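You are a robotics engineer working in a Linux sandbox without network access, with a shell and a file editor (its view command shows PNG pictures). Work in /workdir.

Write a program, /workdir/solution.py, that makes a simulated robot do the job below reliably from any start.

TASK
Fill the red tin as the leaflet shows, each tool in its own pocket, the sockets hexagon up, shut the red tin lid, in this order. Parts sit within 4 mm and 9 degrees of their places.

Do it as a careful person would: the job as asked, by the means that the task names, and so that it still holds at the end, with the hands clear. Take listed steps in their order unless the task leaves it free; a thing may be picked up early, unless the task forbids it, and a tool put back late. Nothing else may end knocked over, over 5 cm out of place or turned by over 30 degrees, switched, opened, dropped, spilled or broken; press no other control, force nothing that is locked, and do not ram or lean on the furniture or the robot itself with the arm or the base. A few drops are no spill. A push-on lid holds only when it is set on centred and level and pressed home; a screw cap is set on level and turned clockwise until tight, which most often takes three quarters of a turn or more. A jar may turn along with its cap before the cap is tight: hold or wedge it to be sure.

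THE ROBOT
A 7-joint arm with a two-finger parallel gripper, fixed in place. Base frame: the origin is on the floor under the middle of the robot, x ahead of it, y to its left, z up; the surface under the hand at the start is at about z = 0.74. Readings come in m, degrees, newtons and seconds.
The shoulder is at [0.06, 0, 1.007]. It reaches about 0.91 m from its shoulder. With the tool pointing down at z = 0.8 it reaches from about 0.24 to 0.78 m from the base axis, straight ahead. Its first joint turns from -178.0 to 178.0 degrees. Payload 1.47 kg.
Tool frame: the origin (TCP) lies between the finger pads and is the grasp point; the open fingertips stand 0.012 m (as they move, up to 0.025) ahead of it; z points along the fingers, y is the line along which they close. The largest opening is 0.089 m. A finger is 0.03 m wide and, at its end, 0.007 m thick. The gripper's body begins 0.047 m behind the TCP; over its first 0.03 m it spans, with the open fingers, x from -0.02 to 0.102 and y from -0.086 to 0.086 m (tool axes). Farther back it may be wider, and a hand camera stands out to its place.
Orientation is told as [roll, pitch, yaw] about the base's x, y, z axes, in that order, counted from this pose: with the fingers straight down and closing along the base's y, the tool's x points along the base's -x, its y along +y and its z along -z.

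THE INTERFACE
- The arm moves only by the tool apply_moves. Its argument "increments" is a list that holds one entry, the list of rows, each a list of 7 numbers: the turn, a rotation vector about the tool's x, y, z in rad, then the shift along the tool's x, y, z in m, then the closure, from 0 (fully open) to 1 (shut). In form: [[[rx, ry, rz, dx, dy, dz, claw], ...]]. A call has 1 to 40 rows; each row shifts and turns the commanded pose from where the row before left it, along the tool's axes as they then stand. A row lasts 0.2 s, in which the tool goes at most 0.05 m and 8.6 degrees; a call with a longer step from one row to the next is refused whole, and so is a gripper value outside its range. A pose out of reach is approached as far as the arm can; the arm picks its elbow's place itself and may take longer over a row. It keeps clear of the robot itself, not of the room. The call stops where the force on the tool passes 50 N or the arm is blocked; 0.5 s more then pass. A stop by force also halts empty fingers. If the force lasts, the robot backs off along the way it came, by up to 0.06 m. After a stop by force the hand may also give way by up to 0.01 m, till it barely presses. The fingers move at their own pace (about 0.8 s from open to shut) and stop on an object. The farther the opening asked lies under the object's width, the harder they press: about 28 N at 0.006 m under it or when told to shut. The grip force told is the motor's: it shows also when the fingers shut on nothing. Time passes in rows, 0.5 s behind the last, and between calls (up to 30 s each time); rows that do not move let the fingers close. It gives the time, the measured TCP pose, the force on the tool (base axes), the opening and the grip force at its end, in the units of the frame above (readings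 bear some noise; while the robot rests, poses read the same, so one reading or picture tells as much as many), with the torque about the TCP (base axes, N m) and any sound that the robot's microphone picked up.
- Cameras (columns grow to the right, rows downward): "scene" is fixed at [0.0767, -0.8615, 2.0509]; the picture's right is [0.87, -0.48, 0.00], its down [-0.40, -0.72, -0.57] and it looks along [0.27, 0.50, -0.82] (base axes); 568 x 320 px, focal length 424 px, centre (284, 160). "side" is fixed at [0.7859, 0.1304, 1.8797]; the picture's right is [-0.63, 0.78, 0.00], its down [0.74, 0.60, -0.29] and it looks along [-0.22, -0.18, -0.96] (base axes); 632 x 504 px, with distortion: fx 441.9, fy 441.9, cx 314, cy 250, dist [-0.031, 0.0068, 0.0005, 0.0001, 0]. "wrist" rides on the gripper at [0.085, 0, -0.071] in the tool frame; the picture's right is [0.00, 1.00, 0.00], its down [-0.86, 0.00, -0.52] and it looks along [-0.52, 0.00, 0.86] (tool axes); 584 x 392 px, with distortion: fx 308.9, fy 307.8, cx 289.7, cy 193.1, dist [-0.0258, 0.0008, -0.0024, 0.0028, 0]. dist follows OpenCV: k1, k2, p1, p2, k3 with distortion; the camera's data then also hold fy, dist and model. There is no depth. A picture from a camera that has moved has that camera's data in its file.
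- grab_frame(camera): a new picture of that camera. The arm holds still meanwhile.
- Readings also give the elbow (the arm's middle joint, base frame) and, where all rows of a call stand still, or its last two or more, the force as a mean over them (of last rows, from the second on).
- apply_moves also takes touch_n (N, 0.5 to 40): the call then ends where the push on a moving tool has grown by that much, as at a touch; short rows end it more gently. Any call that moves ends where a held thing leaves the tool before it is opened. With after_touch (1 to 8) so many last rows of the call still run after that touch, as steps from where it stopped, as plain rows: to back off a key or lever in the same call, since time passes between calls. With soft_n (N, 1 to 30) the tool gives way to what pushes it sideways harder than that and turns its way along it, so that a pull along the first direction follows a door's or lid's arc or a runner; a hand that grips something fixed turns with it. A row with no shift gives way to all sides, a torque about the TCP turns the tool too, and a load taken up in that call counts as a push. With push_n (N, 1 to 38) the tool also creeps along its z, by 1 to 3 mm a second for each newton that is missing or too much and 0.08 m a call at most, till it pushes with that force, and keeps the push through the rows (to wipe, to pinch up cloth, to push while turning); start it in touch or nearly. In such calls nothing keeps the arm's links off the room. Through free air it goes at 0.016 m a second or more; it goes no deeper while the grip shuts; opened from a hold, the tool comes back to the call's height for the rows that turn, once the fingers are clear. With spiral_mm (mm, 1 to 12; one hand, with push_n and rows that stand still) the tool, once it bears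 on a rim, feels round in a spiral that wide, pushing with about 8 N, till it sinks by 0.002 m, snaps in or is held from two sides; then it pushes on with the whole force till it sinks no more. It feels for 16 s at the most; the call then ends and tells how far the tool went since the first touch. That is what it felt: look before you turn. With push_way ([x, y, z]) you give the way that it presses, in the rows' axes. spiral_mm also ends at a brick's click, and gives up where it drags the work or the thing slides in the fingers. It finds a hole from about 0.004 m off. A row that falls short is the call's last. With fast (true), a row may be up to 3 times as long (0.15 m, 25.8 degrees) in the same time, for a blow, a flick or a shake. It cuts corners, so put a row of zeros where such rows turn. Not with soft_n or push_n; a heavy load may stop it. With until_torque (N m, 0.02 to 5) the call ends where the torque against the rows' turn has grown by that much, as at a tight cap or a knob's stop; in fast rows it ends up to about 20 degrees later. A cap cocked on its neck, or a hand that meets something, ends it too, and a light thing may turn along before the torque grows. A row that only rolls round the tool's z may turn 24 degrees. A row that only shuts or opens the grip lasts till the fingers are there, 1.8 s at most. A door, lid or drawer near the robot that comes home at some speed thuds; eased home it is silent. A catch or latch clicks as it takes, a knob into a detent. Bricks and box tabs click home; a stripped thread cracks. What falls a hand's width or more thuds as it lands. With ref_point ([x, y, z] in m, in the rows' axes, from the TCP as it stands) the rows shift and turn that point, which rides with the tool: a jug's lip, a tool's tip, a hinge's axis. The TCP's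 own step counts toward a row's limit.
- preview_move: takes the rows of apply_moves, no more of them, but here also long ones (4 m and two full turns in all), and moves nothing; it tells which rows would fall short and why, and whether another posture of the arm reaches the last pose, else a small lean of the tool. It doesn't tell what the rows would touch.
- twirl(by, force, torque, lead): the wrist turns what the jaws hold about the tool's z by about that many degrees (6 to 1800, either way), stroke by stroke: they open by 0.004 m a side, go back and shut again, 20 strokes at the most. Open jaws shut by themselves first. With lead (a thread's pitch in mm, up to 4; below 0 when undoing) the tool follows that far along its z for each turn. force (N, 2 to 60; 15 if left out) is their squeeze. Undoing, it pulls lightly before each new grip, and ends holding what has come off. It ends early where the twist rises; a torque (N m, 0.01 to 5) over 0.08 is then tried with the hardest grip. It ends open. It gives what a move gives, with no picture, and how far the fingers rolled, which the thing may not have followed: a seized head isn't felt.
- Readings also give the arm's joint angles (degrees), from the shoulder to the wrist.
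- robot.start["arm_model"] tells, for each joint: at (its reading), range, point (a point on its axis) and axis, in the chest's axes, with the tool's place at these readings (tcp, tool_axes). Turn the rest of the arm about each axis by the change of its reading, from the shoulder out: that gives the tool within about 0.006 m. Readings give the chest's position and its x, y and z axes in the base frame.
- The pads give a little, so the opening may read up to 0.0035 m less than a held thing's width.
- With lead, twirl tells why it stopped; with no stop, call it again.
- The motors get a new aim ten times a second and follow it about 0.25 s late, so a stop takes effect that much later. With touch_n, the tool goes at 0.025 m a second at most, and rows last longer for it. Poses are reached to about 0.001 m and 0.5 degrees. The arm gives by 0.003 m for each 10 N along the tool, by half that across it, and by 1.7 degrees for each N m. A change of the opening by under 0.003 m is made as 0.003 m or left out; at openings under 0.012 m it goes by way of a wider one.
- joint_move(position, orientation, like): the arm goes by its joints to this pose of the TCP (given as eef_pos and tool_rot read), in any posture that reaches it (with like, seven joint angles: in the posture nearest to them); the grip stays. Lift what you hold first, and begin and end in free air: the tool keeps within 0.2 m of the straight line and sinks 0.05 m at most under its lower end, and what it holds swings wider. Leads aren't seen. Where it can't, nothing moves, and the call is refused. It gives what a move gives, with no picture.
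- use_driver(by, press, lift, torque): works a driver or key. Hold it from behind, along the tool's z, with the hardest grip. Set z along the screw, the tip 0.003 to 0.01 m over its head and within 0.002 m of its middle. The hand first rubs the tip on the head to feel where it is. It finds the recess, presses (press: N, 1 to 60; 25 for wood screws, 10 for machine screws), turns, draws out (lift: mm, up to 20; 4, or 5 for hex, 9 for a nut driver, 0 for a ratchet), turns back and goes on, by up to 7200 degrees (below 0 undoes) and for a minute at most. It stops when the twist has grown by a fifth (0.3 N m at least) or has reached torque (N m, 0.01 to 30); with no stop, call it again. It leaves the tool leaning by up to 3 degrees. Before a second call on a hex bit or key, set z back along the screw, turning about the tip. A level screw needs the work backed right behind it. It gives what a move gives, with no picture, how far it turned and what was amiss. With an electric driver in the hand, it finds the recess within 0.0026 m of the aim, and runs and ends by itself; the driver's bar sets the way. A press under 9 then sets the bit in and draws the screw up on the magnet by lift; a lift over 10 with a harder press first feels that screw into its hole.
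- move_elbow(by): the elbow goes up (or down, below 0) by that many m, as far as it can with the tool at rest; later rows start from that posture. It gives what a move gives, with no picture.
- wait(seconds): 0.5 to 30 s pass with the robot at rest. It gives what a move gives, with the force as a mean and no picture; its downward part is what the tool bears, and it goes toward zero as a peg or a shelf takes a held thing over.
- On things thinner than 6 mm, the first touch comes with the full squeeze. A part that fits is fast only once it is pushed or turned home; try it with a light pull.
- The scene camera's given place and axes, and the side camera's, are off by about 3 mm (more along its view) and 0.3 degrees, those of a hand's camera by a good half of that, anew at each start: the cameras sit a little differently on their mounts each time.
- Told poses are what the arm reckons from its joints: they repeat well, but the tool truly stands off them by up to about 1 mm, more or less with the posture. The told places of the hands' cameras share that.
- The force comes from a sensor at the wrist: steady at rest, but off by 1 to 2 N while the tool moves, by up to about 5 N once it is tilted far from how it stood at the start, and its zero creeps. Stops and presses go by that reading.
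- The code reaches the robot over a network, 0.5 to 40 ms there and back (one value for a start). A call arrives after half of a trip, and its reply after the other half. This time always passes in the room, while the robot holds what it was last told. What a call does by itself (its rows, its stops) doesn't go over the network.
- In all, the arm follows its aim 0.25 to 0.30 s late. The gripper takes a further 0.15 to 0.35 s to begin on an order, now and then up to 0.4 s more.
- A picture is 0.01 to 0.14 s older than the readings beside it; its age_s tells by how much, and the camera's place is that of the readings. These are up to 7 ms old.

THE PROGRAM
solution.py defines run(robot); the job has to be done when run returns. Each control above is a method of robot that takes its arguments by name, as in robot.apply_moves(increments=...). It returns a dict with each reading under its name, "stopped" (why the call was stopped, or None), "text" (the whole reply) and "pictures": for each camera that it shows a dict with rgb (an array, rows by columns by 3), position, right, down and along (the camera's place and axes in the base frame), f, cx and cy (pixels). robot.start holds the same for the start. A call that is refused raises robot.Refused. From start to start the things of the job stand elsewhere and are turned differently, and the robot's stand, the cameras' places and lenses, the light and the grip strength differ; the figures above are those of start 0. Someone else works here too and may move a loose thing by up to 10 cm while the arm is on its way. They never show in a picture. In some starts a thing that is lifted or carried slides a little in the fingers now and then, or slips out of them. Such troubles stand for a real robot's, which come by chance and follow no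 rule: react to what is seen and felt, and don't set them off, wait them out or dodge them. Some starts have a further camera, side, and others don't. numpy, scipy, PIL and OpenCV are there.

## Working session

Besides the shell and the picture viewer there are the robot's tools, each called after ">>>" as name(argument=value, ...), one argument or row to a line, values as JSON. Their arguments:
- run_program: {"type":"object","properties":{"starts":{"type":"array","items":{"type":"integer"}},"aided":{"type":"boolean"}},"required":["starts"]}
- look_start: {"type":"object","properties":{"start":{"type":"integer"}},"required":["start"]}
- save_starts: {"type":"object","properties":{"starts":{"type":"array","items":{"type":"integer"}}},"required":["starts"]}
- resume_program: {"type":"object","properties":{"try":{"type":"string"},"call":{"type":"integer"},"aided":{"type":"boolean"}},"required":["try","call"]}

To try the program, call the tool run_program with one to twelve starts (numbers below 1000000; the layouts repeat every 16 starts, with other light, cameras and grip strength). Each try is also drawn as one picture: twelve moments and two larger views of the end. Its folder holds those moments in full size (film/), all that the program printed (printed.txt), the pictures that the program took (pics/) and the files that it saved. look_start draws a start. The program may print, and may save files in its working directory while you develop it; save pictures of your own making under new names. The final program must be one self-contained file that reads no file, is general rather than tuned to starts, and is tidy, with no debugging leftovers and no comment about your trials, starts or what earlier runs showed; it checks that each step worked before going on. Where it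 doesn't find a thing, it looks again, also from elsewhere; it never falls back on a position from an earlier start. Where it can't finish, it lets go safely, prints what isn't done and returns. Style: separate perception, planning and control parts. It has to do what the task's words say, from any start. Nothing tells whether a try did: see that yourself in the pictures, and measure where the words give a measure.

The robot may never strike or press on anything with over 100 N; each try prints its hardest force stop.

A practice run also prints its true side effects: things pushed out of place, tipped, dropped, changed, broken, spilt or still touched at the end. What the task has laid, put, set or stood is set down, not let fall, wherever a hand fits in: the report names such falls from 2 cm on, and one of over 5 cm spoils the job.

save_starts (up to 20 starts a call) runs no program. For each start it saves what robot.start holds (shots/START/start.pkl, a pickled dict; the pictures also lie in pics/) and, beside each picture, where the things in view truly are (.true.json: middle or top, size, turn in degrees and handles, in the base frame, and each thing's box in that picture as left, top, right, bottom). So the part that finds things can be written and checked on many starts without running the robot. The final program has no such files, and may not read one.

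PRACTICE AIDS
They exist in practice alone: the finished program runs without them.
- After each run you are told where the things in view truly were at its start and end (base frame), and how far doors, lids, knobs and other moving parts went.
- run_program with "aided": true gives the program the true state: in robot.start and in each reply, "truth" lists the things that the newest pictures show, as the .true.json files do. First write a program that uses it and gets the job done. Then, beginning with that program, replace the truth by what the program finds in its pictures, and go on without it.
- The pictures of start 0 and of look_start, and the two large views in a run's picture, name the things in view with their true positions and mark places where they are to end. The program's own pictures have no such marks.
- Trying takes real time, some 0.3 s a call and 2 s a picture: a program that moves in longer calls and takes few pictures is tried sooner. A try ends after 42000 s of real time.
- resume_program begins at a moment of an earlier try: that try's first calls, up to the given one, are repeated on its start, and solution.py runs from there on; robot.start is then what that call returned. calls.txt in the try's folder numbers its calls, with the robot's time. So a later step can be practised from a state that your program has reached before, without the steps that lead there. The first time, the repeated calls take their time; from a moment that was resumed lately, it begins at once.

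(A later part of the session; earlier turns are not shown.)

```bash
cd /workdir && cat src/p_planning.py
```

```text
# ======================================================================================
# Planning: reach, clearance, grips and routes
# ======================================================================================

SHOULDER = np.array([0.06, 0.0, 1.007])
UPPER_ARM, FOREARM = np.array([0.0525, 0.293]), np.array([0.0775, 0.3425])     # offset, length
WRIST_OFFSET, WRIST_LENGTH, LONGEST_SPAN = 0.076, 0.247, 0.640
TRAVEL_W = 26 * MM          # hand and load travel above this level, over all that stands on the board
PICK_ROOM, TIGHT_ROOM, RELEASE_ROOM = 12 * MM, 6 * MM, 4 * MM      # how much wider than a part the fingers open
APPROACH, LIFT, ABOVE = 32 * MM, 30 * MM, 20 * MM      # straight stretches before and after a grip, and before a release


def posture(tools, spare=0.0):
    """For each tool pose: the joint angles with the elbow up, the wrist's place, and whether the arm gets there.

    `spare` keeps that many degrees more from the postures in which the arm would swing its elbow aside.
    """
    p, R = np.array([t.p for t in tools]), np.array([t.R for t in tools])
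    x, z = R[..., 0], R[..., 2]
    hub = p - WRIST_LENGTH * z - SHOULDER
    upper, fore, forearm = np.linalg.norm(UPPER_ARM), np.linalg.norm(FOREARM), unit(hub)
    for _ in range(6):
        side = unit(forearm - dot(forearm, z)[:, None] * z)
        wrist = hub - WRIST_OFFSET * side
        span, bearing = np.linalg.norm(wrist, axis=1), np.arctan2(wrist[:, 1], wrist[:, 0])
        lean = np.arccos(wrist[:, 2] / span)
        shoulder = lean - np.arccos(np.clip((upper ** 2 + span ** 2 - fore ** 2) / (2 * upper * span), -1, 1))
        slope = lean + np.arccos(np.clip((fore ** 2 + span ** 2 - upper ** 2) / (2 * fore * span), -1, 1))
        shoulder, slope = shoulder - np.arctan2(*UPPER_ARM), slope + np.arctan2(*FOREARM)
        forearm = np.column_stack([np.sin(slope) * np.cos(bearing), np.sin(slope) * np.sin(bearing), np.cos(slope)])
    across, bend = level_normal(wrist), unit(np.cross(forearm, z))
    joints = np.degrees(np.column_stack([
        bearing, shoulder, 0 * span, slope - shoulder,
        np.arctan2(dot(np.cross(across, bend), forearm), dot(across, bend)),
        np.arccos(dot(forearm, z)), np.arctan2(dot(np.cross(side, x), z), dot(side, x))]))
    reached = ((span < LONGEST_SPAN) & (joints[:, 3] < 160 - spare) & (np.abs(joints[:, 4]) < 110 - spare)
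               & (joints[:, 5] > 14 + spare) & (np.abs(joints[:, 6]) < 150))
    return joints, wrist + SHOULDER, reached


def yaw_within_limits(tool):
    """The tool's angles, with the yaw counted so that moving between two of them spares the last joint's stop."""
    yaw, pitch, roll = angles_of(tool.R)
    bearing = np.degrees(np.arctan2(tool.p[1], tool.p[0] - SHOULDER[0]))
    return np.array([bearing + (yaw - bearing) % 360, pitch, roll])


def between(start, end, step, degrees=7.0):
    """Poses on the way from start to end, the end included."""
    first, last = yaw_within_limits(start), yaw_within_limits(end)
    count = int(np.ceil(max(np.linalg.norm(end.p - start.p) / step, np.abs(last - first).sum() / degrees, 1)))
    return [Pose(start.p + share * (end.p - start.p), attitude(*(first + share * (last - first))))
            for share in np.arange(1, count + 1) / count]


def hand_balls(opening):
    """Balls (x, y, z, radius) in the tool's frame that make up the hand."""
    tip, gap = fingertip_reach(opening) / MM, opening / 2 / MM
    finger = [(x, y, 0, 0) for x in np.linspace(-15, 15, 7) for y in (0, 7)]
    finger += [(x, 3.5, back, 3.7) for x in np.linspace(-11.5, 11.5, 5) for back in (4, 9)]
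    finger += [(x, 6.5, back, 7) for x in (-8.5, 0, 8.5) for back in (17, 27)]
    finger += [(x, y, back, r) for x in (-6, 6) for y, back, r in ((12, 41, 13), (26, 61, 16))]
    balls = [(x, side * (gap + y), tip - back, r) for x, y, back, r in finger for side in (-1, 1)]
    balls += [(0, side * y, z, r) for side in (-1, 1) for y, z, r in ((gap / 2 + 30, -65, 22), (20, -100, 38))]
    balls += [(0, 0, -140, 42), (0, 0, -190, 42), (0, 0, -240, 48)]
    balls += [(91, 0, -81, 29), (62, 0, -118, 16)]
    return np.array(balls) * MM


def load_balls(held):
    """Balls in the tool's frame around a held part, whose pose is given in that frame."""
    balls = []
    for solid in part_solids(held):
        length, radius = solid.half[:2]
        inset = max(length - radius / 2, 0)
        for along in np.linspace(-inset, inset, int(length / 0.008) + 2):
            balls.append([*solid.frame.point((along, 0, 0)), radius])
    return np.array(balls)


class Scene:
    """What the hand has to keep clear of."""

    def __init__(self, tin, parts=(), fittings=(), lid_angle=LID_OPEN):
        self.tin = tin
        (u0, u1, v0, v1), (u, v) = TROUGH, TIN_HALF
        self.floors = [Solid.between(tin, (-1, -1, TABLE_W - 0.1), (1, 1, TABLE_W)), board_solid(tin),
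                       Solid.between(tin, (-u, -v, BOARD_W), (u, v, TROUGH_W))]
        self.floors += [Solid.between(tin, (a, c, BOARD_W), (b, d, 0))
                        for a, b, c, d in ((-u, u0, -v, v), (u1, u, -v, v), (-u, u, -v, v0), (-u, u, v1, v))]
        self.floors += [Solid.between(tin, (a, c, BOARD_W), (b, d, RIM_W)) for a, b, c, d in (
            (-u, 2 * MM - u, -v, v), (u - 2 * MM, u, -v, v), (-u, u, -v, 2 * MM - v), (-u, u, v - 2 * MM, v))]
        self.lid = lid_solid(tin, lid_angle)
        self.floors.append(Solid.between(tin, (u - 2 * MM, -v, BOARD_W), (u + 0.02, v, RIM_W + 1.5 * MM)))     # the hinge
        lid_face = Solid.between(lid_frame(tin, lid_angle), (-LID_LENGTH - 0.012, -v - 0.004, -2 * MM), (-0.015, v + 0.004, 0.026))
        self.tall = [lid_face, leaflet_solid(tin).grown(8 * MM),
                     Solid.between(tin, (-1, WALL_V, -1), (1, 1, 1)), Solid.between(tin, (WALL_U, -1, -1), (1, 1, 1))]
        self.things = [solid.grown(1.5 * MM) for solid in [s for part in parts for s in part_solids(part)] + list(fittings)]
        self.travel_level = max([tin.p[2] + TRAVEL_W] + [solid.corners()[:, 2].max() + 2 * MM for solid in self.things])

    @staticmethod
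    def gap(solids, tools, balls):
        """The least distance between the solids and the balls carried through these tool poses."""
        centres = np.concatenate([tool.point(balls[:, :3]) for tool in tools])
        radii = np.tile(balls[:, 3], len(tools))
        low, high, least = (centres - radii[:, None]).min(0), (centres + radii[:, None]).max(0), 0.02
        for solid in solids:
            extent = np.abs(solid.frame.R) @ solid.half + least
            if np.all(solid.frame.p - extent < high) and np.all(solid.frame.p + extent > low):
                least = min(least, (solid.distance(centres) - radii).min())
        return least

    def room(self, tools, opening):
        """The hand's distance from things in these poses; negative if it touches them or a floor."""
        balls = hand_balls(opening)
        if self.gap(self.floors, tools, balls) < 0.3 * MM:
            return -1.0
        return min(self.gap(self.things, tools, balls), 3 * self.gap(self.tall, tools, balls))

    def passable(self, tools, balls):
        _, wrists, reached = posture(tools)
        wrist_balls = np.column_stack([wrists, np.full(len(wrists), 0.06)])
        return (reached.all() and self.gap(self.tall, tools, balls) > 3 * MM
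                and self.gap(self.tall + self.things, [Pose(np.zeros(3), np.eye(3))], wrist_balls) > 0)

    def route(self, start, goal, opening, held=None):
        """Waypoints from start to goal: up, across as low as is safe, and down. None if there is no way."""
        balls = hand_balls(opening) if held is None else np.vstack([hand_balls(opening), load_balls(held)])
        turning = [start] + between(start, Pose(goal.p, goal.R), step=1.0, degrees=15)
        hang = max(-(balls[:, :3] @ tool.R[2] - balls[:, 3]).min() for tool in turning)
        lowest = self.travel_level + hang
        v_start, v_goal = self.tin.local([start.p, goal.p])[:, 1]

        def front(v, attitude_of):
            return Pose(self.tin.point((-0.05, np.clip(v, -0.3, 0.3), 0)), attitude_of.R)

        middle = (v_start + v_goal) / 2
        detours = ([], [front(middle, turning[len(turning) // 2])],
                   [front(v_start, start), front(v_goal, goal)],
                   [front(v_start, start), front(middle, start), front(middle, goal), front(v_goal, goal)])
        for level, detour in product(lowest + np.array([0, 0.02, 0.05, 0.09, 0.13]), detours):
            ends = [Pose(np.r_[t.p[:2], max(t.p[2], level)], t.R) for t in (start, goal)]
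            height = max(level, min(start.p[2], goal.p[2]))
            stops = [ends[0]] + [Pose(np.r_[t.p[:2], height], t.R) for t in detour] + [ends[1]]
            way = [tool for a, b in zip(stops, stops[1:]) for tool in between(a, b, 0.015, 10)]
            rises = between(start, ends[0], 0.02)[1:] + between(goal, ends[1], 0.02)
            if self.passable(way[1:] + rises, balls):
                return stops + [goal]
        return None

    def lookout(self, target, direction, distance, near):
        """A tool pose close to `near` whose camera sees the target from about that direction, or None."""
        for lean in (1.0, 0.5, 0.0):
            way = unit(lean * direction + (1 - lean) * UP)
            camera = target + distance * way
            if self.lid.met_by(target, way[None])[0]:
                continue
            options = [attitude(yaw, pitch) for yaw in range(0, 360, 15) for pitch in (0, 10, 20, 30, 40)]
            tools = [Pose(camera - R @ CAMERA_MOUNT, R) for R in options]
            sights = np.array([-way @ R for R in options])
            off_centre = angle_between(sights, unit(CAMERA_LOOKS + (0.08, 0, 0)))
            swing = np.array([np.abs(yaw_within_limits(t) - yaw_within_limits(near)).sum() for t in tools])
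            usable = posture(tools, spare=14)[2] & (off_centre < 24)
            for index in sorted(np.flatnonzero(usable), key=lambda i: off_centre[i] + swing[i] / 5):
                if self.room([tools[index]], FULL_OPENING) > 8 * MM:
                    return tools[index]
        return None

    def bare_places(self, part, axes):
        """Poses with these axes in which a part would rest on bare, level ground in easy reach, the nearest first."""
        spots = plane_grid(self.tin, (-0.23, 0.2), (-0.48, 0.5), 0.02).reshape(-1, 3)
        spots = spots[np.abs(np.linalg.norm(spots[:, :2] - SHOULDER[:2], axis=1) - 0.48) < 0.11]
        along = np.linspace(-1, 1, 7)[:, None, None] * part.kind.half_length * axes[0] * (1, 1, 0)
        levels = floor_level(self.tin.local(spots + along + 0.035 * circle(8)[:, None, None]))
        spots = spots + np.outer(levels[0, 0], UP)
        room = np.min([solid.distance(spots + along) for solid in self.things + self.tall + [tin_solid(self.tin)]], axis=(0, 1))
        spots, taken = spots[(room > 0.04) & (np.ptp(levels, axis=(0, 1)) == 0)], []
        for spot in spots[np.argsort(np.linalg.norm(spots - part.pose.p, axis=1))]:
            if len(taken) < 10 and all(np.linalg.norm(spot - other) > 0.05 for other in taken):
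                taken.append(spot)
                yield from (Pose.along(spot + UP * (part.kind.half_length if axis[2] > 0.8 else part.kind.radius), axis) for axis in axes)


@dataclass(frozen=True, eq=False)
class Hold:
    """The tool's pose in a part's frame, and the opening with which it holds the part."""
    tool: Pose
    width: float

    @staticmethod
    def askew(width, slant, along, beyond):
        """`slant` is 0 for fingers that come along the axis from its upper end, and +-90 from the side.

        The middle of the fingertips lies at `along` on the axis and `beyond` past it.
        """
        sin, cos = np.sin(np.radians(slant)), np.cos(np.radians(slant))
        axes = np.column_stack([(sin, 0, cos), (0, 1, 0), (-cos, 0, sin)])
        return Hold(Pose(np.array([along, 0, np.sign(slant) * beyond]) - fingertip_reach(width) * axes[:, 2], axes), width)


def corner_drop(slant):
    """How far a pad's corner leads its middle when the pad is that much askew."""
    return PAD_HALF * abs(np.sin(np.radians(slant)))


def end_holds(kind, buried, slants=(0, 6, 12, 18), beyonds=(0,)):
    """From above on a standing part, the pads' corners keeping clear of that much of its foot."""
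    return [Hold.askew(kind.grip_width, side * slant, buried - kind.half_length + above + corner_drop(slant), beyond)
            for beyond in beyonds for slant in slants for side in ((-1, 1) if slant else (1,)) for above in (3 * MM, 5 * MM)]


def side_holds(kind, places):
    """From above on a lying part, at these places along it and at several depths."""
    depths = (kind.radius - 1.5 * MM,) if kind.upright else (5 * MM, 3.5 * MM, 2.4 * MM)
    holds = []
    for along, depth, lean, side in product(places, depths, (0, -6, 6, -12, 12, -22, 22), (-1, 1)):
        width = 2 * max(radius for start, end, radius in kind.body if start < along + PAD_HALF and end > along - PAD_HALF)
        if depth - corner_drop(lean) > (0 if kind.upright else 1.5 * MM):
            holds.append(Hold.askew(width, side * (90 + lean), along, depth - corner_drop(lean)))
    return holds


def leaning_holds(kind):
    """On a lying socket or bit from either end, the pads' lower corners reaching down to the floor."""
    return [Hold.askew(kind.grip_width, side * (90 - end * lean), kind.body[0, :2].mean() + end * (6 * MM - corner_drop(90 - lean)),
                       kind.radius - 1.2 * MM - corner_drop(lean)) for lean in (14, 28, 42) for end in (1, -1) for side in (-1, 1)]


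def lengthwise_holds(kind):
    """From above on a short lying part, with a finger at each of its ends."""
    width, axes = 2 * kind.half_length, attitude(90)
    return [Hold(Pose(np.array([0, aside, fingertip_reach(width) - depth]), axes @ turn(UP, yaw)), width)
            for aside in (0, -6 * MM, 6 * MM, -10 * MM, 10 * MM) for yaw in (0, 180)
            for depth in (kind.radius - 1.5 * MM, 3.5 * MM) if width + PICK_ROOM < FULL_OPENING]


def corner_holds(kind):
    """Askew, so that the pads clear the floor both when the part lies and when it stands."""
    slants = (-30, 30, -60, 60, -38, 38, -52, 52) if kind.family == "socket" else (-30, 30)
    return [Hold.askew(kind.grip_width, slant, 2 * MM - kind.half_length + corner_drop(slant),
                       kind.radius - 1.2 * MM - corner_drop(90 - slant)) for slant in slants]


@dataclass(frozen=True)
class Transfer:
    """Where the tool takes a part, where it leaves it, and where the part then is."""
    part: Part
    width: float
    opening: float
    pick: Pose
    place: Pose
    goal: Pose
    to_seat: bool


def tool_options(scene, kind, pose, hold, room_wanted, steepest):
    """The workable tool poses for one hold, spun about the part's axis, each with its cost."""
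    if abs(pose.x[2]) > 0.8:
        spins = np.arange(0, 360, 15) + angles_of(scene.tin.R @ FINGERS_DOWN)[0]
    else:
        spins = np.add.outer([0, 180], [0] if kind.head else [0, -5, 5, -10, 10, -17, 17, -25, 25]).ravel()
    options = []
    for spin in spins:
        tool = pose @ Pose(np.zeros(3), turn((1, 0, 0), spin)) @ hold.tool
        lean = angle_between(tool.z, -UP)
        if lean > steepest or scene.room([tool], hold.width) <= 0:
            continue
        way = [tool] + [tool.moved(share * APPROACH * back) for back in (-tool.z, UP) for share in (0.5, 1)]
        joints, _, reached = posture(way + [tool.moved(UP * 0.05)])
        room = scene.room(way, hold.width + room_wanted) if reached.all() else -1
        if room > 0:
            strain = (max(abs(joints[0, 6]) - 110, 0) + max(abs(joints[0, 4]) - 70, 0) + max(30 - joints[0, 5], 0)) / 10
            options.append((tool, lean / 3 + max(12 - room / MM, 0) + strain))
    return options


def find_transfer(scene, start, room, part, holds, goals, steepest):
    """The best way to bring a part to the first goal that one of the holds can serve; with no goals, to its seat.

    A long tool may be left a few millimetres above its seat where the foam has no room for the fingers.
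    """
    kind, to_seat = part.kind, goals is None
    drops = (0, 3 * MM, 5 * MM, 7 * MM) if to_seat and not kind.upright else (0,)
    picks = {hold: tool_options(scene, kind, part.pose, hold, room, steepest) for hold in holds}
    picks = {hold: options for hold, options in picks.items() if options}

    @cache
    def approachable(pick, width):
        return scene.route(start, pick.moved(-pick.z * APPROACH), width + room) is not None

    def candidates(hold, goal):
        for drop in drops:
            places = tool_options(scene, kind, goal.moved(UP * drop), hold, RELEASE_ROOM, steepest)
            for (pick, pick_cost), (place, place_cost) in product(picks[hold], places):
                yaw, _, roll = np.abs(yaw_within_limits(pick) - yaw_within_limits(place))
                cost = holds.index(hold) / 5 + drop / MM + pick_cost + place_cost + roll / 3
                yield (cost + yaw / (3 if kind.family == "bit" else 60),
                       Transfer(part, hold.width, hold.width + room, pick, place, goal.moved(UP * drop), to_seat))
            if places:
                return

    for goal in () if not picks else [scene.tin @ kind.seat] if to_seat else goals:
        ranked = sorted((candidate for hold in picks for candidate in candidates(hold, goal)), key=lambda pair: pair[0])
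        for transfer in islice((transfer for _, transfer in ranked if approachable(transfer.pick, transfer.width)), 12):
            held = Part(kind, transfer.pick.inverse() @ part.pose)
            if scene.route(transfer.pick.moved(UP * LIFT), transfer.place.moved(UP * ABOVE), transfer.width, held):
                return transfer
    return None


def plan_step(scene, start, part):
    """The next transfer for a part: into its seat if that can be done, else to a bare place where it is better off."""
    kind = part.kind
    standing = list(scene.bare_places(part, [UP]))
    lying = list(scene.bare_places(part, [scene.tin.y, -scene.tin.y]))
    loose = end_holds(kind, kind.sink if kind.family == "bit" else 7 * MM, (0, 10, 20, 30, 40), (0, -7 * MM))

    def can_be_stood(pose):
        return any(tool_options(scene, kind, pose, hold, PICK_ROOM, 65) for hold in corner_holds(kind))

    if not kind.upright:
        anywhere = [along for along in kind.grip_at + np.array([0, -10, 10, -20, 20, 30, 40]) * MM
                    if along < (kind.head[0] - kind.head[1] - PAD_HALF if kind.head else kind.half_length)]
        ways = [(part, side_holds(kind, [kind.grip_at]), None, 35), (part, side_holds(kind, anywhere), lying, 45),
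                (part, lengthwise_holds(kind), lying, 45)]
    elif not part.fallen:
        ways = [(part, end_holds(kind, kind.sink), None, 40), (part, loose, standing, 45)]
    elif not part.standing:
        lying = list(filter(can_be_stood, lying))
        ways = [(part, corner_holds(kind), standing, 65), (part, side_holds(kind, [0, -8 * MM, 8 * MM]), lying, 45),
                (part, leaning_holds(kind), lying, 50), (part, lengthwise_holds(kind), lying, 45)]
    else:
        lying = [pose for pose in lying if can_be_stood(Pose.along(pose.p, -pose.x))]
        ways = [(part.reversed(), corner_holds(kind), lying, 65), (part.reversed(), loose, standing, 45)]
    return next(filter(None, (find_transfer(scene, start, room, *way) for room in (PICK_ROOM, TIGHT_ROOM) for way in ways)), None)


def gripped(kind, pose):
    """A part, given in the tool's frame, once the closing fingers have squared it up between them."""
    axis = pose.x * ((0, 1, 0) if abs(pose.x[1]) > 0.8 else (1, 0, 1))
    return Part(kind, Pose.along(pose.p * (1, 0, 1), axis))


def refuges(scene, tool, part, opening):
    """Tool poses, turned as now, that would set the held part on bare ground."""
    for goal in scene.bare_places(part, [UP if part.standing else part.pose.x]):
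        place = tool.moved(goal.p - part.pose.p)
        if scene.route(tool, place.moved(UP * ABOVE), opening, Part(part.kind, tool.inverse() @ part.pose)):
            yield place


def search_offsets(kind, seat):
    """Where to try for a pocket, one after the other: a spiral for round pockets, mostly along for long ones."""
    if kind.upright:
        return [0.5 * MM * np.sqrt(count) * turn(UP, 137.5 * count)[:, 0] for count in range(22)]
    steps = ((0, 0), (1.5, 0), (-1.5, 0), (0, 1), (0, -1), (3, 0), (-3, 0), (4.5, 0), (-4.5, 0))
    return [(along * seat.x + across * seat.y) * MM for along, across in steps]


def sight_lines(part, tin):
    """Directions from which to study a part: all round a standing one, across and along a lying one."""
    if part.standing:
        sides = [tin.R @ turn(UP, bearing)[:, 0] for bearing in (-120, 0, 120)]
    else:
        sides = [part.pose.y, level_normal(part.pose.y), -part.pose.y, -level_normal(part.pose.y)]
    return [unit(UP + 0.65 * side) for side in sides]
```

```bash
cd /workdir && cat src/r_arm.py src/t_lid.py
```

```text
# ======================================================================================
# Control: the arm
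# ======================================================================================

class Setback(Exception):
    """A step did not work; the job looks again and goes on from what it finds."""


class Arm:
    """Moves the tool through poses in the base frame and keeps track of the commanded pose."""

    def __init__(self, robot):
        self.robot, self.reading = robot, robot.start
        self.aim, self.claw = self.pose, 1 - self.opening / FULL_OPENING
        self.mount = np.zeros(6)

    @property
    def pose(self):
        roll, pitch, yaw = self.reading["tool_rot"]
        return Pose(np.array(self.reading["eef_pos"], float), attitude(yaw, pitch, roll))

    @property
    def opening(self):
        return self.reading["gripper_width"]

    def look(self):
        return View(self.robot.grab_frame(camera="wrist")["pictures"]["wrist"], self.opening, self.mount)

    def send(self, poses, **options):
        """Run through the poses, one a row. False if the robot stopped on the way."""
        rows, last = [], self.aim
        for pose in poses:
            step, last = last.inverse() @ pose, pose
            rows.append([*Rotation.from_matrix(step.R).as_rotvec().tolist(), *step.p.tolist(), float(self.claw)])
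        for first in range(0, len(rows), 40):
            self.reading = self.robot.apply_moves(increments=[rows[first:first + 40]], **options)
            if self.reading["stopped"]:
                self.aim = self.pose
                return False
        off = last.inverse() @ self.pose
        if np.linalg.norm(off.p) > 3 * MM or Rotation.from_matrix(off.R).magnitude() > np.radians(1.2):
            self.aim = self.pose
        elif np.linalg.norm(last.p - self.aim.p) > 2 * MM:
            self.aim = last.moved((self.pose.p - last.p) / 2)
        else:
            self.aim = last
        return np.linalg.norm(off.p) < 6 * MM

    def travel(self, waypoints, step=0.035, opening=None):
        """Go through free air, pausing at each corner so that it is not cut, and come out with that opening."""
        poses, last = [], self.aim
        if opening is not None and abs(opening - self.opening) > 2 * MM:
            self.travel(waypoints[:1], step)
            self.set_opening(opening)
            waypoints, last = waypoints[1:], self.aim
        for point in waypoints:
            leg = between(last, point, step)
            if np.linalg.norm(point.p - last.p) > 0.2 * MM or not np.allclose(point.R, last.R, atol=1e-3):
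                poses += leg + [point]
            last = point
        if not self.send(poses + [last]):
            raise Setback(f"the arm fell short of its way ({self.reading['stopped'] or 'out of reach'})")

    def shift(self, by, step=0.012):
        self.travel([self.aim.moved(by)], step)

    def feel(self, target, force=3.0, step=3 * MM):
        """Move straight to a pose until something is touched. Returns how much of the way was left."""
        start, way = self.aim, unit(target.p - self.aim.p)
        if self.send(between(start, target, step), touch_n=force):
            return 0.0
        return max((target.p - self.pose.p) @ way, 0.0)

    def set_opening(self, opening):
        self.claw = float(np.clip(1 - opening / FULL_OPENING, 0, 1))
        self.send([self.aim])

    def unwind(self, tool):
        """Go to a pose in free air by the joints, into the plain posture with the elbow up."""
        yaw, pitch, roll = angles_of(tool.R)
        self.reading = self.robot.joint_move(position=tool.p.tolist(), orientation=[roll, pitch, yaw],
                                             like=posture([tool])[0][0].tolist())
        self.aim = self.pose if self.reading["stopped"] else tool

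    @property
    def swivel(self):
        """How far the elbow has swung aside."""
        return abs(self.reading["joint angles"][2])

    def raise_elbow(self):
        self.reading = self.robot.move_elbow(by=0.2)
        self.aim = self.pose


# ======================================================================================
# Control: the lid
# ======================================================================================

TAB = np.array([-167.5, 0, 5]) * MM         # in the lid's frame
PRESS_SPOT = np.array([-140 * MM, 0, LID_DEPTH])
LID_BALANCED, LID_AJAR = 80.0, 6.0


def swing_lid(job, start, end, pitch, pad_x):
    """Take the lid by the edges of its tab, with that corner of the pads, and swing it. False if the tab isn't there."""
    arm, axes = job.arm, job.tin.R @ attitude(180, pitch)

    def at(angle, out=0.0):
        return Pose(lid_frame(job.tin, angle).point(TAB - (out, 0, 0)) - axes @ (pad_x, 0, 0.021), axes)

    job.go(at(start, 0.04), Scene(job.tin, job.parts(), lid_angle=start), TAB_WIDTH + 10 * MM)
    if arm.feel(at(start), 4, 4 * MM) < 3 * MM:
        arm.set_opening(0)
    holding = abs(arm.opening - TAB_WIDTH) < 4 * MM
    if holding:
        arm.send([at(angle) for angle in np.linspace(start, end, int(abs(start - end) / 2.5))] + [at(end)], soft_n=5)
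    arm.set_opening(TAB_WIDTH + 10 * MM)
    arm.shift(at(end if holding else start, 0.04).p - at(end if holding else start).p)
    return holding


def press_lid(job):
    """Press the lid down with the closed fingers, harder each time, until it stays shut."""
    arm, axes = job.arm, job.tin.R @ attitude(180)
    home = Pose(lid_frame(job.tin, 0).point(PRESS_SPOT) + UP * fingertip_reach(0), axes)
    job.go(home.moved(UP * 0.06), Scene(job.tin, job.parts(), lid_angle=2 * LID_AJAR), 0)
    for force in (12, 24, 38):
        arm.feel(home.moved(-UP * 0.025), force, 3 * MM)
        arm.shift(UP * (home.p[2] + 0.012 - arm.aim.p[2]))
        arm.feel(home.moved(-UP * 5 * MM), 2, 1.5 * MM)
        gap = arm.pose.p[2] - home.p[2]
        if gap < 2 * MM:
            break
    arm.shift(UP * 0.1)
    return gap < 2 * MM


def shut_lid(job):
    """Swing the lid over, ease it down with a second grip, and press it home."""
    if not any(swing_lid(job, LID_OPEN, LID_BALANCED, 15, -10.5 * MM) for _ in range(3)):
        return False
    swing_lid(job, LID_BALANCED, LID_AJAR, 0, 12 * MM)
    return press_lid(job)


def run(robot):
    job, shut = Job(robot), False
    try:
        job.get_bearings()
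        job.fill()
        shut = not job.missing and shut_lid(job)
    except (Setback, robot.Refused) as trouble:
        print(f"Stopped: {trouble}")
        if job.bench is not None:
            job.let_go()
    if job.missing:
        print("Not in the tin: " + ", ".join(kind.name for kind in job.missing))
    if not shut:
        print("The lid is not shut.")
```

```bash
cd /workdir && cat src/s_job.py; cat dev/spy.py dev/build.sh dev/an.sh dev/lib.py
```

```text
# ======================================================================================
# Control: the job
# ======================================================================================

HOME = Pose(np.array([0.52, 0.0, 1.12]), attitude(180, 20))
STEPS_PER_TOOL = 12
TOUCH = 3.0
# Camera places over the tin, with the tool's yaw and pitch, that tell the camera's mount from the tin's place.
CALIBRATION_VIEWS = (((0, 0, 0.22), 180, 15), ((-0.015, -0.14, 0.18), 90, 0), ((-0.015, -0.02, 0.18), 90, 0),
                     ((-0.015, 0.04, 0.18), 270, 0), ((-0.015, 0.16, 0.18), 270, 0))
SURVEY_PLACES = ([(0.14, 0.24), (0.14, 0.42)] + [(-0.03, v) for v in (0.44, 0.22, 0, -0.22, -0.44)]
                 + [(0.14, -0.24), (0.14, -0.42)] + [(-0.2, v) for v in (-0.44, -0.22, 0, 0.22, 0.44)])


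class Job:
    """Keeps track of where the tools are and brings them into the tin one by one."""

    def __init__(self, robot):
        self.arm = Arm(robot)
        self.bench = None
        self.loose, self.seated = [], {}
        self.held = None            # the part between the fingers, in the tool's frame
        self.vain_surveys = 0

    @property
    def tin(self):
        return self.bench.tin

    @property
    def missing(self):
        return [kind for kind in LEAFLET_ORDER if kind not in self.seated]

    def parts(self, but=None):
        return [sighting.part for sighting in self.loose if sighting is not but] + list(self.seated.values())

    def scene(self, but=None):
        return Scene(self.tin, self.parts(but), self.bench.fittings)

    # ---------------------------------------------------------------------- moving about

    def go(self, goal, scene=None, opening=None):
        """Travel to a tool pose, the empty fingers opening as given on the way."""
        arm, scene = self.arm, scene or self.scene()
        widest = max(arm.opening, opening or 0)
        if self.held is None and 25 < arm.swivel < 70:
            arm.raise_elbow()
        way = scene.route(arm.aim, goal, widest, self.held)
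        if self.held is None and (way is None or arm.swivel > 35):
            arm.travel(scene.route(arm.aim, HOME, arm.opening) or [arm.aim.moved(UP * 0.12)])
            arm.unwind(HOME)
            way = scene.route(HOME, goal, opening or widest)
        if way is None:
            raise Setback("there is no clear way for the arm")
        arm.travel(way, opening=opening)

    def look_at(self, target, directions, distance):
        """Views of a place from those of the directions that the camera can get to."""
        views, scene = [], self.scene()
        for direction in directions:
            tool = scene.lookout(target, direction, distance, self.arm.aim)
            if tool is not None:
                with suppress(Setback):
                    self.go(tool, scene, FULL_OPENING)
                    views.append(self.arm.look())
        return views

    def look_closely(self, part):
        return self.look_at(part.pose.p + UP * 0.01 * part.standing, sight_lines(part, self.tin),
                            0.21 if part.kind.half_length > 0.05 else 0.165)

    # ---------------------------------------------------------------------- finding things

    def get_bearings(self):
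        """Find the tin, and measure its place together with the hand camera's mount."""
        arm = self.arm
        arm.set_opening(FULL_OPENING)
        for shift in ((0, 0, 0), (0, -0.15, 0), (0, 0.15, 0), (-0.08, -0.3, 0), (-0.08, 0.3, 0), (0.04, 0, -0.06)):
            arm.unwind(HOME.moved(shift))
            tin = find_tin(arm.look())
            if tin is None:
                continue
            self.bench, views = Bench(tin), []
            for camera, yaw, pitch in CALIBRATION_VIEWS:
                axes = tin.R @ attitude(yaw, pitch)
                with suppress(Setback):
                    self.go(Pose(tin.point(camera) - axes @ CAMERA_MOUNT, axes))
                    views.append(arm.look())
            _, tin, misfit = calibrate(views, tin)
            if misfit < 0.6:
                self.bench = Bench(tin)
                arm.mount, tin, _ = calibrate(views, tin, self.feel_foam())
                self.bench = Bench(tin, tints=foam_tints([View(v.picture, v.opening, arm.mount) for v in views], tin))
                return
        raise Setback("the tin was not found")

    def feel_foam(self):
        """The foam's height by touch, or None if nothing is felt about where it was seen."""
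        spot = Pose(self.tin.point((0, -0.045, fingertip_reach(0))), self.tin.R @ attitude(270))
        self.go(spot.moved(UP * 0.03), opening=0)
        self.arm.shift(-UP * 0.02)
        left = self.arm.feel(spot.moved(-UP * 6 * MM), TOUCH, 2 * MM)
        height = self.arm.pose.p[2] - fingertip_reach(0)
        self.arm.shift(UP * 0.04)
        return height if 0 < left < 12 * MM else None

    def survey(self):
        """Look over the whole table for tools that are not accounted for; each time from other places."""
        offset = 0.06 * circle(3)[self.vain_surveys % 3] * (self.vain_surveys > 0)
        height = 0.3 - 0.03 * self.vain_surveys
        views = [view for u, v in SURVEY_PLACES for view in self.look_at(self.tin.point((u, v, TABLE_W)) + offset, [UP], height)]
        if not self.bench.fittings:
            self.bench = replace(self.bench, wood=wood_tone(views, self.tin))
            self.bench = replace(self.bench, fittings=find_fittings([Evidence(view, self.bench) for view in views], self.tin))
        found = find_parts([Evidence(view, self.bench) for view in views], self.bench, WORK_AREA, self.missing, self.parts())
        self.loose += [Sighting(match.part) for match in found]

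    def study(self, sighting):
        """Replace a sighting by what a close look shows there."""
        views = self.look_closely(sighting.part)
        self.loose.remove(sighting)
        closer = study(views, self.bench, sighting.part.pose.p, self.missing, self.parts()) if views else None
        if closer:
            self.loose.append(closer)

    def take_stock(self, kind):
        """The missing kinds that this one could be mistaken for, and close sightings of them."""
        def alike(other):
            return other is kind or (kind.upright and other.family == kind.family)

        kinds, surveyed = list(filter(alike, self.missing)), False
        while True:
            for sighting in sorted(self.loose, key=lambda s: s.part.pose.p[1]):
                if alike(sighting.part.kind) and not sighting.studied:
                    self.study(sighting)
            sightings = [sighting for sighting in self.loose if alike(sighting.part.kind)]
            if len(sightings) >= len(kinds):
                self.vain_surveys = 0
                return kinds, sightings
            self.vain_surveys += surveyed
            if self.vain_surveys >= 4:
                return kinds, sightings
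            self.survey()
            surveyed = True

    # ---------------------------------------------------------------------- handling a tool

    def pick_up(self, sighting, transfer):
        """Take the part; False if the last look before the grip gives reason to think again."""
        arm, seen_at = self.arm, sighting.part.pose.p
        self.go(transfer.pick.moved(-transfer.pick.z * APPROACH), self.scene(sighting), transfer.opening)
        if not confirm(arm.look(), self.bench, sighting, self.parts(sighting)):
            raise Setback("the tool is no longer where it was seen")
        if transfer.to_seat and self.choose(transfer.part.kind) is not sighting:
            return False
        shift = sighting.part.pose.p - seen_at
        if arm.feel(transfer.pick.moved(shift), TOUCH, 4 * MM) > 2.5 * MM:
            raise Setback("the fingers met something on their way to the tool")
        arm.set_opening(0)
        if abs(arm.opening - transfer.width) > (1.5 if transfer.to_seat else 4) * MM:
            arm.set_opening(transfer.opening)
            raise Setback("the fingers did not close on the tool as they should")
        self.held = gripped(transfer.part.kind, arm.pose.inverse() @ transfer.part.pose.moved(shift))
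        self.loose.remove(sighting)
        arm.shift(UP * LIFT)
        return True

    def lower(self, tool, step=2.5 * MM):
        """Lower the load until it or a finger is borne; returns how far that is above the given pose."""
        self.arm.feel(tool.moved(-UP * 5 * MM), TOUCH, step)
        if self.arm.opening < 3 * MM:
            raise Setback("the tool slipped out of the fingers")
        return self.arm.pose.p[2] - tool.p[2]

    def release(self):
        part, self.held = Part(self.held.kind, self.arm.pose @ self.held.pose), None
        self.arm.set_opening(self.arm.opening + RELEASE_ROOM)
        self.arm.shift(UP * 0.035)
        return part

    def set_down(self, place):
        """Set the load down on bare ground; it will be looked at afresh."""
        self.go(place.moved(UP * ABOVE))
        self.arm.shift(UP * (8 * MM - ABOVE))
        self.lower(place, 2 * MM)
        self.loose.append(Sighting(self.release()))

    def insert(self, transfer):
        """Put the load into its pocket, feeling round for it if need be, and let go."""
        arm, kind = self.arm, self.held.kind
        self.go(transfer.place.moved(UP * ABOVE))
        marks = [index for index, colour in enumerate([None] * len(SOCKETS) + list(RING_TABLE))
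                 if all(other.colour != colour for other in self.seated)]
        goal = relocate_tin(arm.look(), self.tin, marks) @ self.tin.inverse() @ transfer.goal
        place = transfer.place.moved(goal.p - (transfer.place @ self.held.pose).p)
        depth = kind.sink - (transfer.goal.p - self.tin.point(kind.seat.p))[2]
        for offset in search_offsets(kind, goal):
            arm.travel([place.moved(offset + UP * (depth + 4 * MM))], 0.012)
            short = self.lower(place.moved(offset))
            if short < max(depth - 3 * MM, 3 * MM):
                break
        else:
            arm.shift(UP * LIFT)
            raise Setback("the tool does not go into its pocket")
        if short > 3 * MM:
            arm.feel(place.moved(offset), 12, 2 * MM)
        self.release()

    def check_seat(self, kind):
        """Look into a pocket and note whether its tool is there."""
        part = Part(kind, self.tin @ kind.seat)
        self.seated.pop(kind, None)
        others = self.parts()
        views = self.look_at(part.pose.p, [self.tin.R @ unit(np.array([-0.25, v, 0.8])) for v in (-0.5, 0.5)], 0.18)
        if views and in_its_seat(views, self.bench, kind, others):
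            self.seated[kind] = part
        return kind in self.seated

    def let_go(self):
        """After a setback: set down what is still held, on bare ground if it can be, and lift the hand clear."""
        arm = self.arm
        if self.held is not None and arm.opening > 3 * MM:
            with suppress(Setback):
                part = Part(self.held.kind, arm.pose @ self.held.pose)
                place = next(iter(refuges(self.scene(), arm.aim, part, arm.opening)), None)
                if place is not None:
                    self.set_down(place)
        if self.held is not None and arm.opening > 3 * MM:
            with suppress(Setback):
                self.lower(Pose(np.r_[arm.aim.p[:2], self.tin.p[2] + TABLE_W], arm.aim.R))
                self.loose.append(Sighting(self.release()))
        if self.held is not None:
            for sighting in self.loose:
                sighting.studied &= bool(np.linalg.norm((sighting.part.pose.p - arm.pose.p)[:2]) > 0.05)
        self.held = None
        with suppress(Setback):
            arm.shift(UP * max(self.tin.p[2] + 0.07 - arm.aim.p[2], 0))

    def choose(self, kind):
        """The sighting to handle next for the sake of this kind. Fallen sockets are stood up before any is sized."""
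        kinds, sightings = self.take_stock(kind)
        fallen = [s for s in sightings if kind.family == "socket" and s.part.fallen and not s.out_of_reach]
        return fallen[0] if fallen else identify(sightings, kinds, self.bench).get(kind)

    def put_away(self, kind):
        """Bring one tool into its pocket, by way of as many other moves as that takes."""
        for _ in range(STEPS_PER_TOOL):
            sighting = self.choose(kind)
            if sighting is None or sighting.out_of_reach:
                return
            part = sighting.part if sighting.part.fallen else Part(kind, sighting.part.pose)
            transfer = plan_step(self.scene(sighting), HOME, part)
            if transfer is None:
                sighting.out_of_reach = True
                continue
            try:
                if not self.pick_up(sighting, transfer):
                    continue
                if not transfer.to_seat:
                    self.set_down(transfer.place)
                    continue
                self.insert(transfer)
            except Setback:
                sighting.studied = False
                dropped_at_seat = self.held is not None and np.linalg.norm(self.arm.pose.p - transfer.place.p) < 0.05
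                self.let_go()
                if not (dropped_at_seat and transfer.to_seat):
                    continue
            if self.check_seat(kind):
                return

    def fill(self):
        """Put the tools away in the leaflet's order, then go over the tin and make up for what is amiss."""
        for _ in range(2):
            for kind in self.missing:
                self.put_away(kind)
            self.check_tin()
            if not self.missing:
                return
            self.loose, self.vain_surveys = [], 0

    def check_tin(self):
        """Look over the whole tin, and more closely into each pocket that does not seem to hold its tool."""
        directions = [self.tin.R @ unit(np.array([-0.2, v, 0.8])) for v in (-0.4, 0.4)]
        for middle in (-0.08, 0.08):
            views = self.look_at(self.tin.point((0, middle, 0)), directions, 0.23)
            for kind in LEAFLET_ORDER:
                if (kind.seat.p[1] > 0) == (middle > 0):
                    others = [part for part in self.seated.values() if part.kind is not kind]
                    if kind not in self.seated or not views or not in_its_seat(views, self.bench, kind, others):
                        self.check_seat(kind)




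# ---- development wrapper
import pickle,sys,inspect,time as _time
np.set_printoptions(precision=1,suppress=True,linewidth=200)
LOG=open('log.txt','w'); SPY=[None]
NUM={'twenty-two':22,'nineteen':19,'seventeen':17,'fifteen':15,'fourteen':14,'thirteen':13,'twelve':12,'eleven':11,'ten':10}
def kind_of(name):
    w=name.split()
    if 'leaflet' in name: return None
    if 'socket' in name: return next(k for k in SOCKETS if int(k.name[:2])==NUM[w[0]])
    if w[-1]=='bit': return next(k for k in BITS if k.colour==w[0])
    if w[-1]=='ratchet': return RATCHETS[w[0]=='small']
    if w[-1]=='extension': return EXTENSIONS[w[0]=='short']
def say(*a): print('##',*a,file=LOG); LOG.flush()
def where():
    names=[f.function for f in inspect.stack(0)]
    return next((n for n in ('check_seat','check_tin','study','survey','pick_up','insert','get_bearings','shut_lid') if n in names),'other').replace('_','')
class Spy:
    def __init__(s,robot):
        s.r=robot; s.start=robot.start; s.Refused=robot.Refused; s.truth={}; s.n=0; s.last=robot.start; s.take(robot.start); s.calls=0; s.kind='none'; s.job=None
    def take(s,d):
        for t in d.get('truth') or []: s.truth[t['name']]=dict(t,seen=s.n)
    def __getattr__(s,name):
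        def call(**kw):
            d=getattr(s.r,name)(**kw); s.calls+=1
            if name=='grab_frame':
                s.n+=1; s.take(d); p=dict(d['pictures'][kw['camera']]); p.update(truth=dict(s.truth),n=s.n,width=s.last['gripper_width'],eef_pos=s.last['eef_pos'],tool_rot=s.last['tool_rot'],call=s.calls)
                j=s.job; p['parts']=[(q.kind.name,q.pose.p,q.pose.x) for q in j.parts()]; p['held']=j.held and (j.held.kind.name,j.held.pose.p,j.held.pose.x)
                tag=s.kind+'_'+where(); pickle.dump(p,open(f'{s.n:03d}_{tag}.pkl','wb')); print(s.calls,'pic',s.n,tag,file=LOG)
            else:
                s.last=d
                extra={k:v for k,v in d.items() if k not in ('stopped','text','time','eef_pos','tool_rot','contact_force','wrist_torque','gripper_width','grip_force','joint angles','elbow','chest position','chest axes','truth','pictures','arm_model','mean force') and not k.startswith('joints allow')}
                print(s.calls,name[:5],len(kw.get('increments',[[]])[0]),{k:v for k,v in kw.items() if k not in('increments','position','orientation','like')} or '','t',d['time'],d['eef_pos'],d['tool_rot'],'F',d['contact_force'],'w',d['gripper_width'],d['grip_force'],np.round(d['joint angles']).astype(int).tolist(),(d['stopped'] or '')[:70],extra or '',file=LOG)
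            LOG.flush()
            return d
        return call
def _desc(p):
    j=SPY[0].job; s='%s %s ax %s'%(p.kind.name,j.tin.local(p.pose.p)*1e3,np.round(p.pose.x,2).tolist())
    T=[(np.linalg.norm(np.array(t['centre'])-p.pose.p),n,t) for n,t in SPY[0].truth.items() if kind_of(n)]
    if T:
        _,n,t=min(T,key=lambda x:x[0]); s+=' | true %s e %s yaw %s tilt %s'%(kind_of(n).name,(p.pose.p-t['centre'])*1e3,t['yaw'],t['tilt'])
    return s
def _after(owner,name,report):
    inner=getattr(owner,name) if owner else globals()[name]
    def outer(*a,**k):
        t=_time.process_time(); r=inner(*a,**k); line=report(r,*a)
        if line: say(name,line,'(%.0fs)'%(_time.process_time()-t) if _time.process_time()-t>4 else '')
        return r
    setattr(owner,name,outer) if owner else globals().__setitem__(name,outer)
def _setback(s,*a): Exception.__init__(s,*a); say('SETBACK',SPY[0].kind,*a,'call',SPY[0].calls,'pic',SPY[0].n,[f.function for f in inspect.stack(0)[1:5]])
Setback.__init__=_setback
_put=Job.put_away
def _put2(s,k): SPY[0].kind=k.name.replace(' ','')[:9]; _put(s,k)
Job.put_away=_put2
def _dump(r,s):
    b=s.bench; pickle.dump((s.arm.mount,b.tin.p,b.tin.R,b.wood,b.tints,[(f.frame.p,f.frame.R,f.half) for f in b.fittings]),open('cal.pickle','wb'))
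    return '%d loose, %d missing, rough: %s'%(len(s.loose),len(s.missing),'; '.join(x.part.kind.name[:9]+str(np.round(s.tin.local(x.part.pose.p)[:2]*1e3).astype(int)) for x in s.loose if not x.studied))
_after(Job,'survey',_dump)
_after(None,'calibrate',lambda r,*a:'mount %s tin %s misfit %.2f'%(r[0]*1e3,r[1].p*1e3,r[2]))
_after(Job,'feel_foam',lambda r,*a:str(r))
_after(None,'study',lambda r,v,b,place,*a:'%d views '%len(v)+('NOTHING at %s'%(b.tin.local(place)*1e3) if r is None else _desc(r.part)+' '+' '.join('%.1f/%.1f'%(d*1e3,w**-.5*1e3) for d,w in r.rings)))
_after(None,'confirm',lambda r,v,b,s,*a:('' if r else 'REFUTED ')+_desc(s.part)+' '+' '.join('%.1f/%.1f'%(d*1e3,w**-.5*1e3) for d,w in s.rings[-1:]))
_after(None,'plan_step',lambda r,sc,st,p:'NOPLAN '+_desc(p) if r is None else '%s %s pick %s place %s w %.1f o %.1f goal %s'%('SEAT' if r.to_seat else 'VIA',p.kind.name,angles_of(r.pick.R).round(),angles_of(r.place.R).round(),r.width*1e3,r.opening*1e3,sc.tin.local(r.goal.p)*1e3))
_after(Job,'lower',lambda r,*a:'short %.1f'%(r*1e3))
_after(None,'relocate_tin',lambda r,v,t,*a:str((r.p-t.p)*1e3))
_after(None,'in_its_seat',lambda r,v,b,k,*a:('' if r else 'NOTSEATED ')+where()+' '+_desc(Part(k,b.tin@k.seat)))
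_after(None,'swing_lid',lambda r,*a:str(r)); _after(None,'press_lid',lambda r,*a:str(r))
_init=Job.__init__
def _init2(s,r): _init(s,r); SPY[0].job=s
Job.__init__=_init2
_run=run
def run(robot):
    SPY[0]=Spy(robot); _run(SPY[0]); say('END',SPY[0].calls,'calls',SPY[0].n,'pics',SPY[0].last['time'],'s')
#!/bin/sh
cd /workdir; cat src/[a-y]_*.py $@ > solution.py; python3 -m py_compile solution.py && (python3 -m pyflakes solution.py 2>/dev/null; wc -l solution.py)
#!/bin/sh
# anomalies of runs
for d in "$@"; do echo "== $d"; grep '^##' $d/log.txt | cut -c4- | sed 's/ mm socket/s/g; s/  */ /g; s/\[ /[/g' | python3 -c "
import sys,re
last=None;n=0
for l in sys.stdin:
    bad=any(w in l for w in ('SETBACK','NOTHING','NOPLAN','NOTSEATED','REFUTED','END','False','None')) or re.match(r'lower short ([2-9]|\d\d)',l) or (l.startswith('survey') and last)
    if l.startswith('survey'): last=1; l=l[:110]+'\n'
    if bad:
        n+=1
        if n<${MAXL:-25} or 'END' in l: print(l.rstrip()[:170])
"; done
import glob,pickle,os,sys,time
src=''.join(open(f).read() for f in sorted(glob.glob('/workdir/src/[a-y]_*.py')))
open('/tmp/sol_lib.py','w').write(src)
sys.path.insert(0,'/tmp')
from sol_lib import *
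import sol_lib as S
np.set_printoptions(precision=2,suppress=True,linewidth=170)
def pic(f): return pickle.load(open(f,'rb'))
def view(f,mount=np.zeros(6)):
    p=pic(f); return View(p,p['width'],mount)
NUM={'twenty-two':22,'nineteen':19,'seventeen':17,'fifteen':15,'fourteen':14,'thirteen':13,'twelve':12,'eleven':11,'ten':10}
def size(k): return int(k.name[:2])
def kind_of(name):
    w=name.split()
    if 'leaflet' in name: return None
    if 'socket' in name: return next(k for k in SOCKETS if size(k)==NUM[w[0]])
    if w[-1]=='bit': return next(k for k in BITS if k.colour==w[0])
    if w[-1]=='ratchet': return RATCHETS[w[0]=='small']
    if w[-1]=='extension': return EXTENSIONS[w[0]=='short']
def short(k): return k.name.replace(' ','')[:9]
def cal(d):
    m,p,R=pickle.load(open(d+'/cal.pickle','rb')); return m,Pose(p,R)
def tool_of(p):
    r,pi,y=p['tool_rot']; return Pose(np.array(p['eef_pos']),attitude(y,pi,r))
def truth_parts(p,fresh=False):
    out={}
    for n,t in p['truth'].items():
        k=kind_of(n)
        if k is None or (fresh and t['seen']!=p['n']): continue
        y=np.radians(t['yaw']); c=np.array(t['centre'],float)
        if k.upright: a=np.radians(t['tilt']); ax=np.cos(a)*UP+np.sin(a)*np.array([np.sin(y),-np.cos(y),0])
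        else: ax=np.array([np.cos(y),np.sin(y),0])*(-1 if k.family=='extension' else 1)
        if k.head: c[2]-=0.0065 if k is RATCHETS[0] else 0.0075
        out[k]=Part(k,Pose.along(c,ax))
    return out
```

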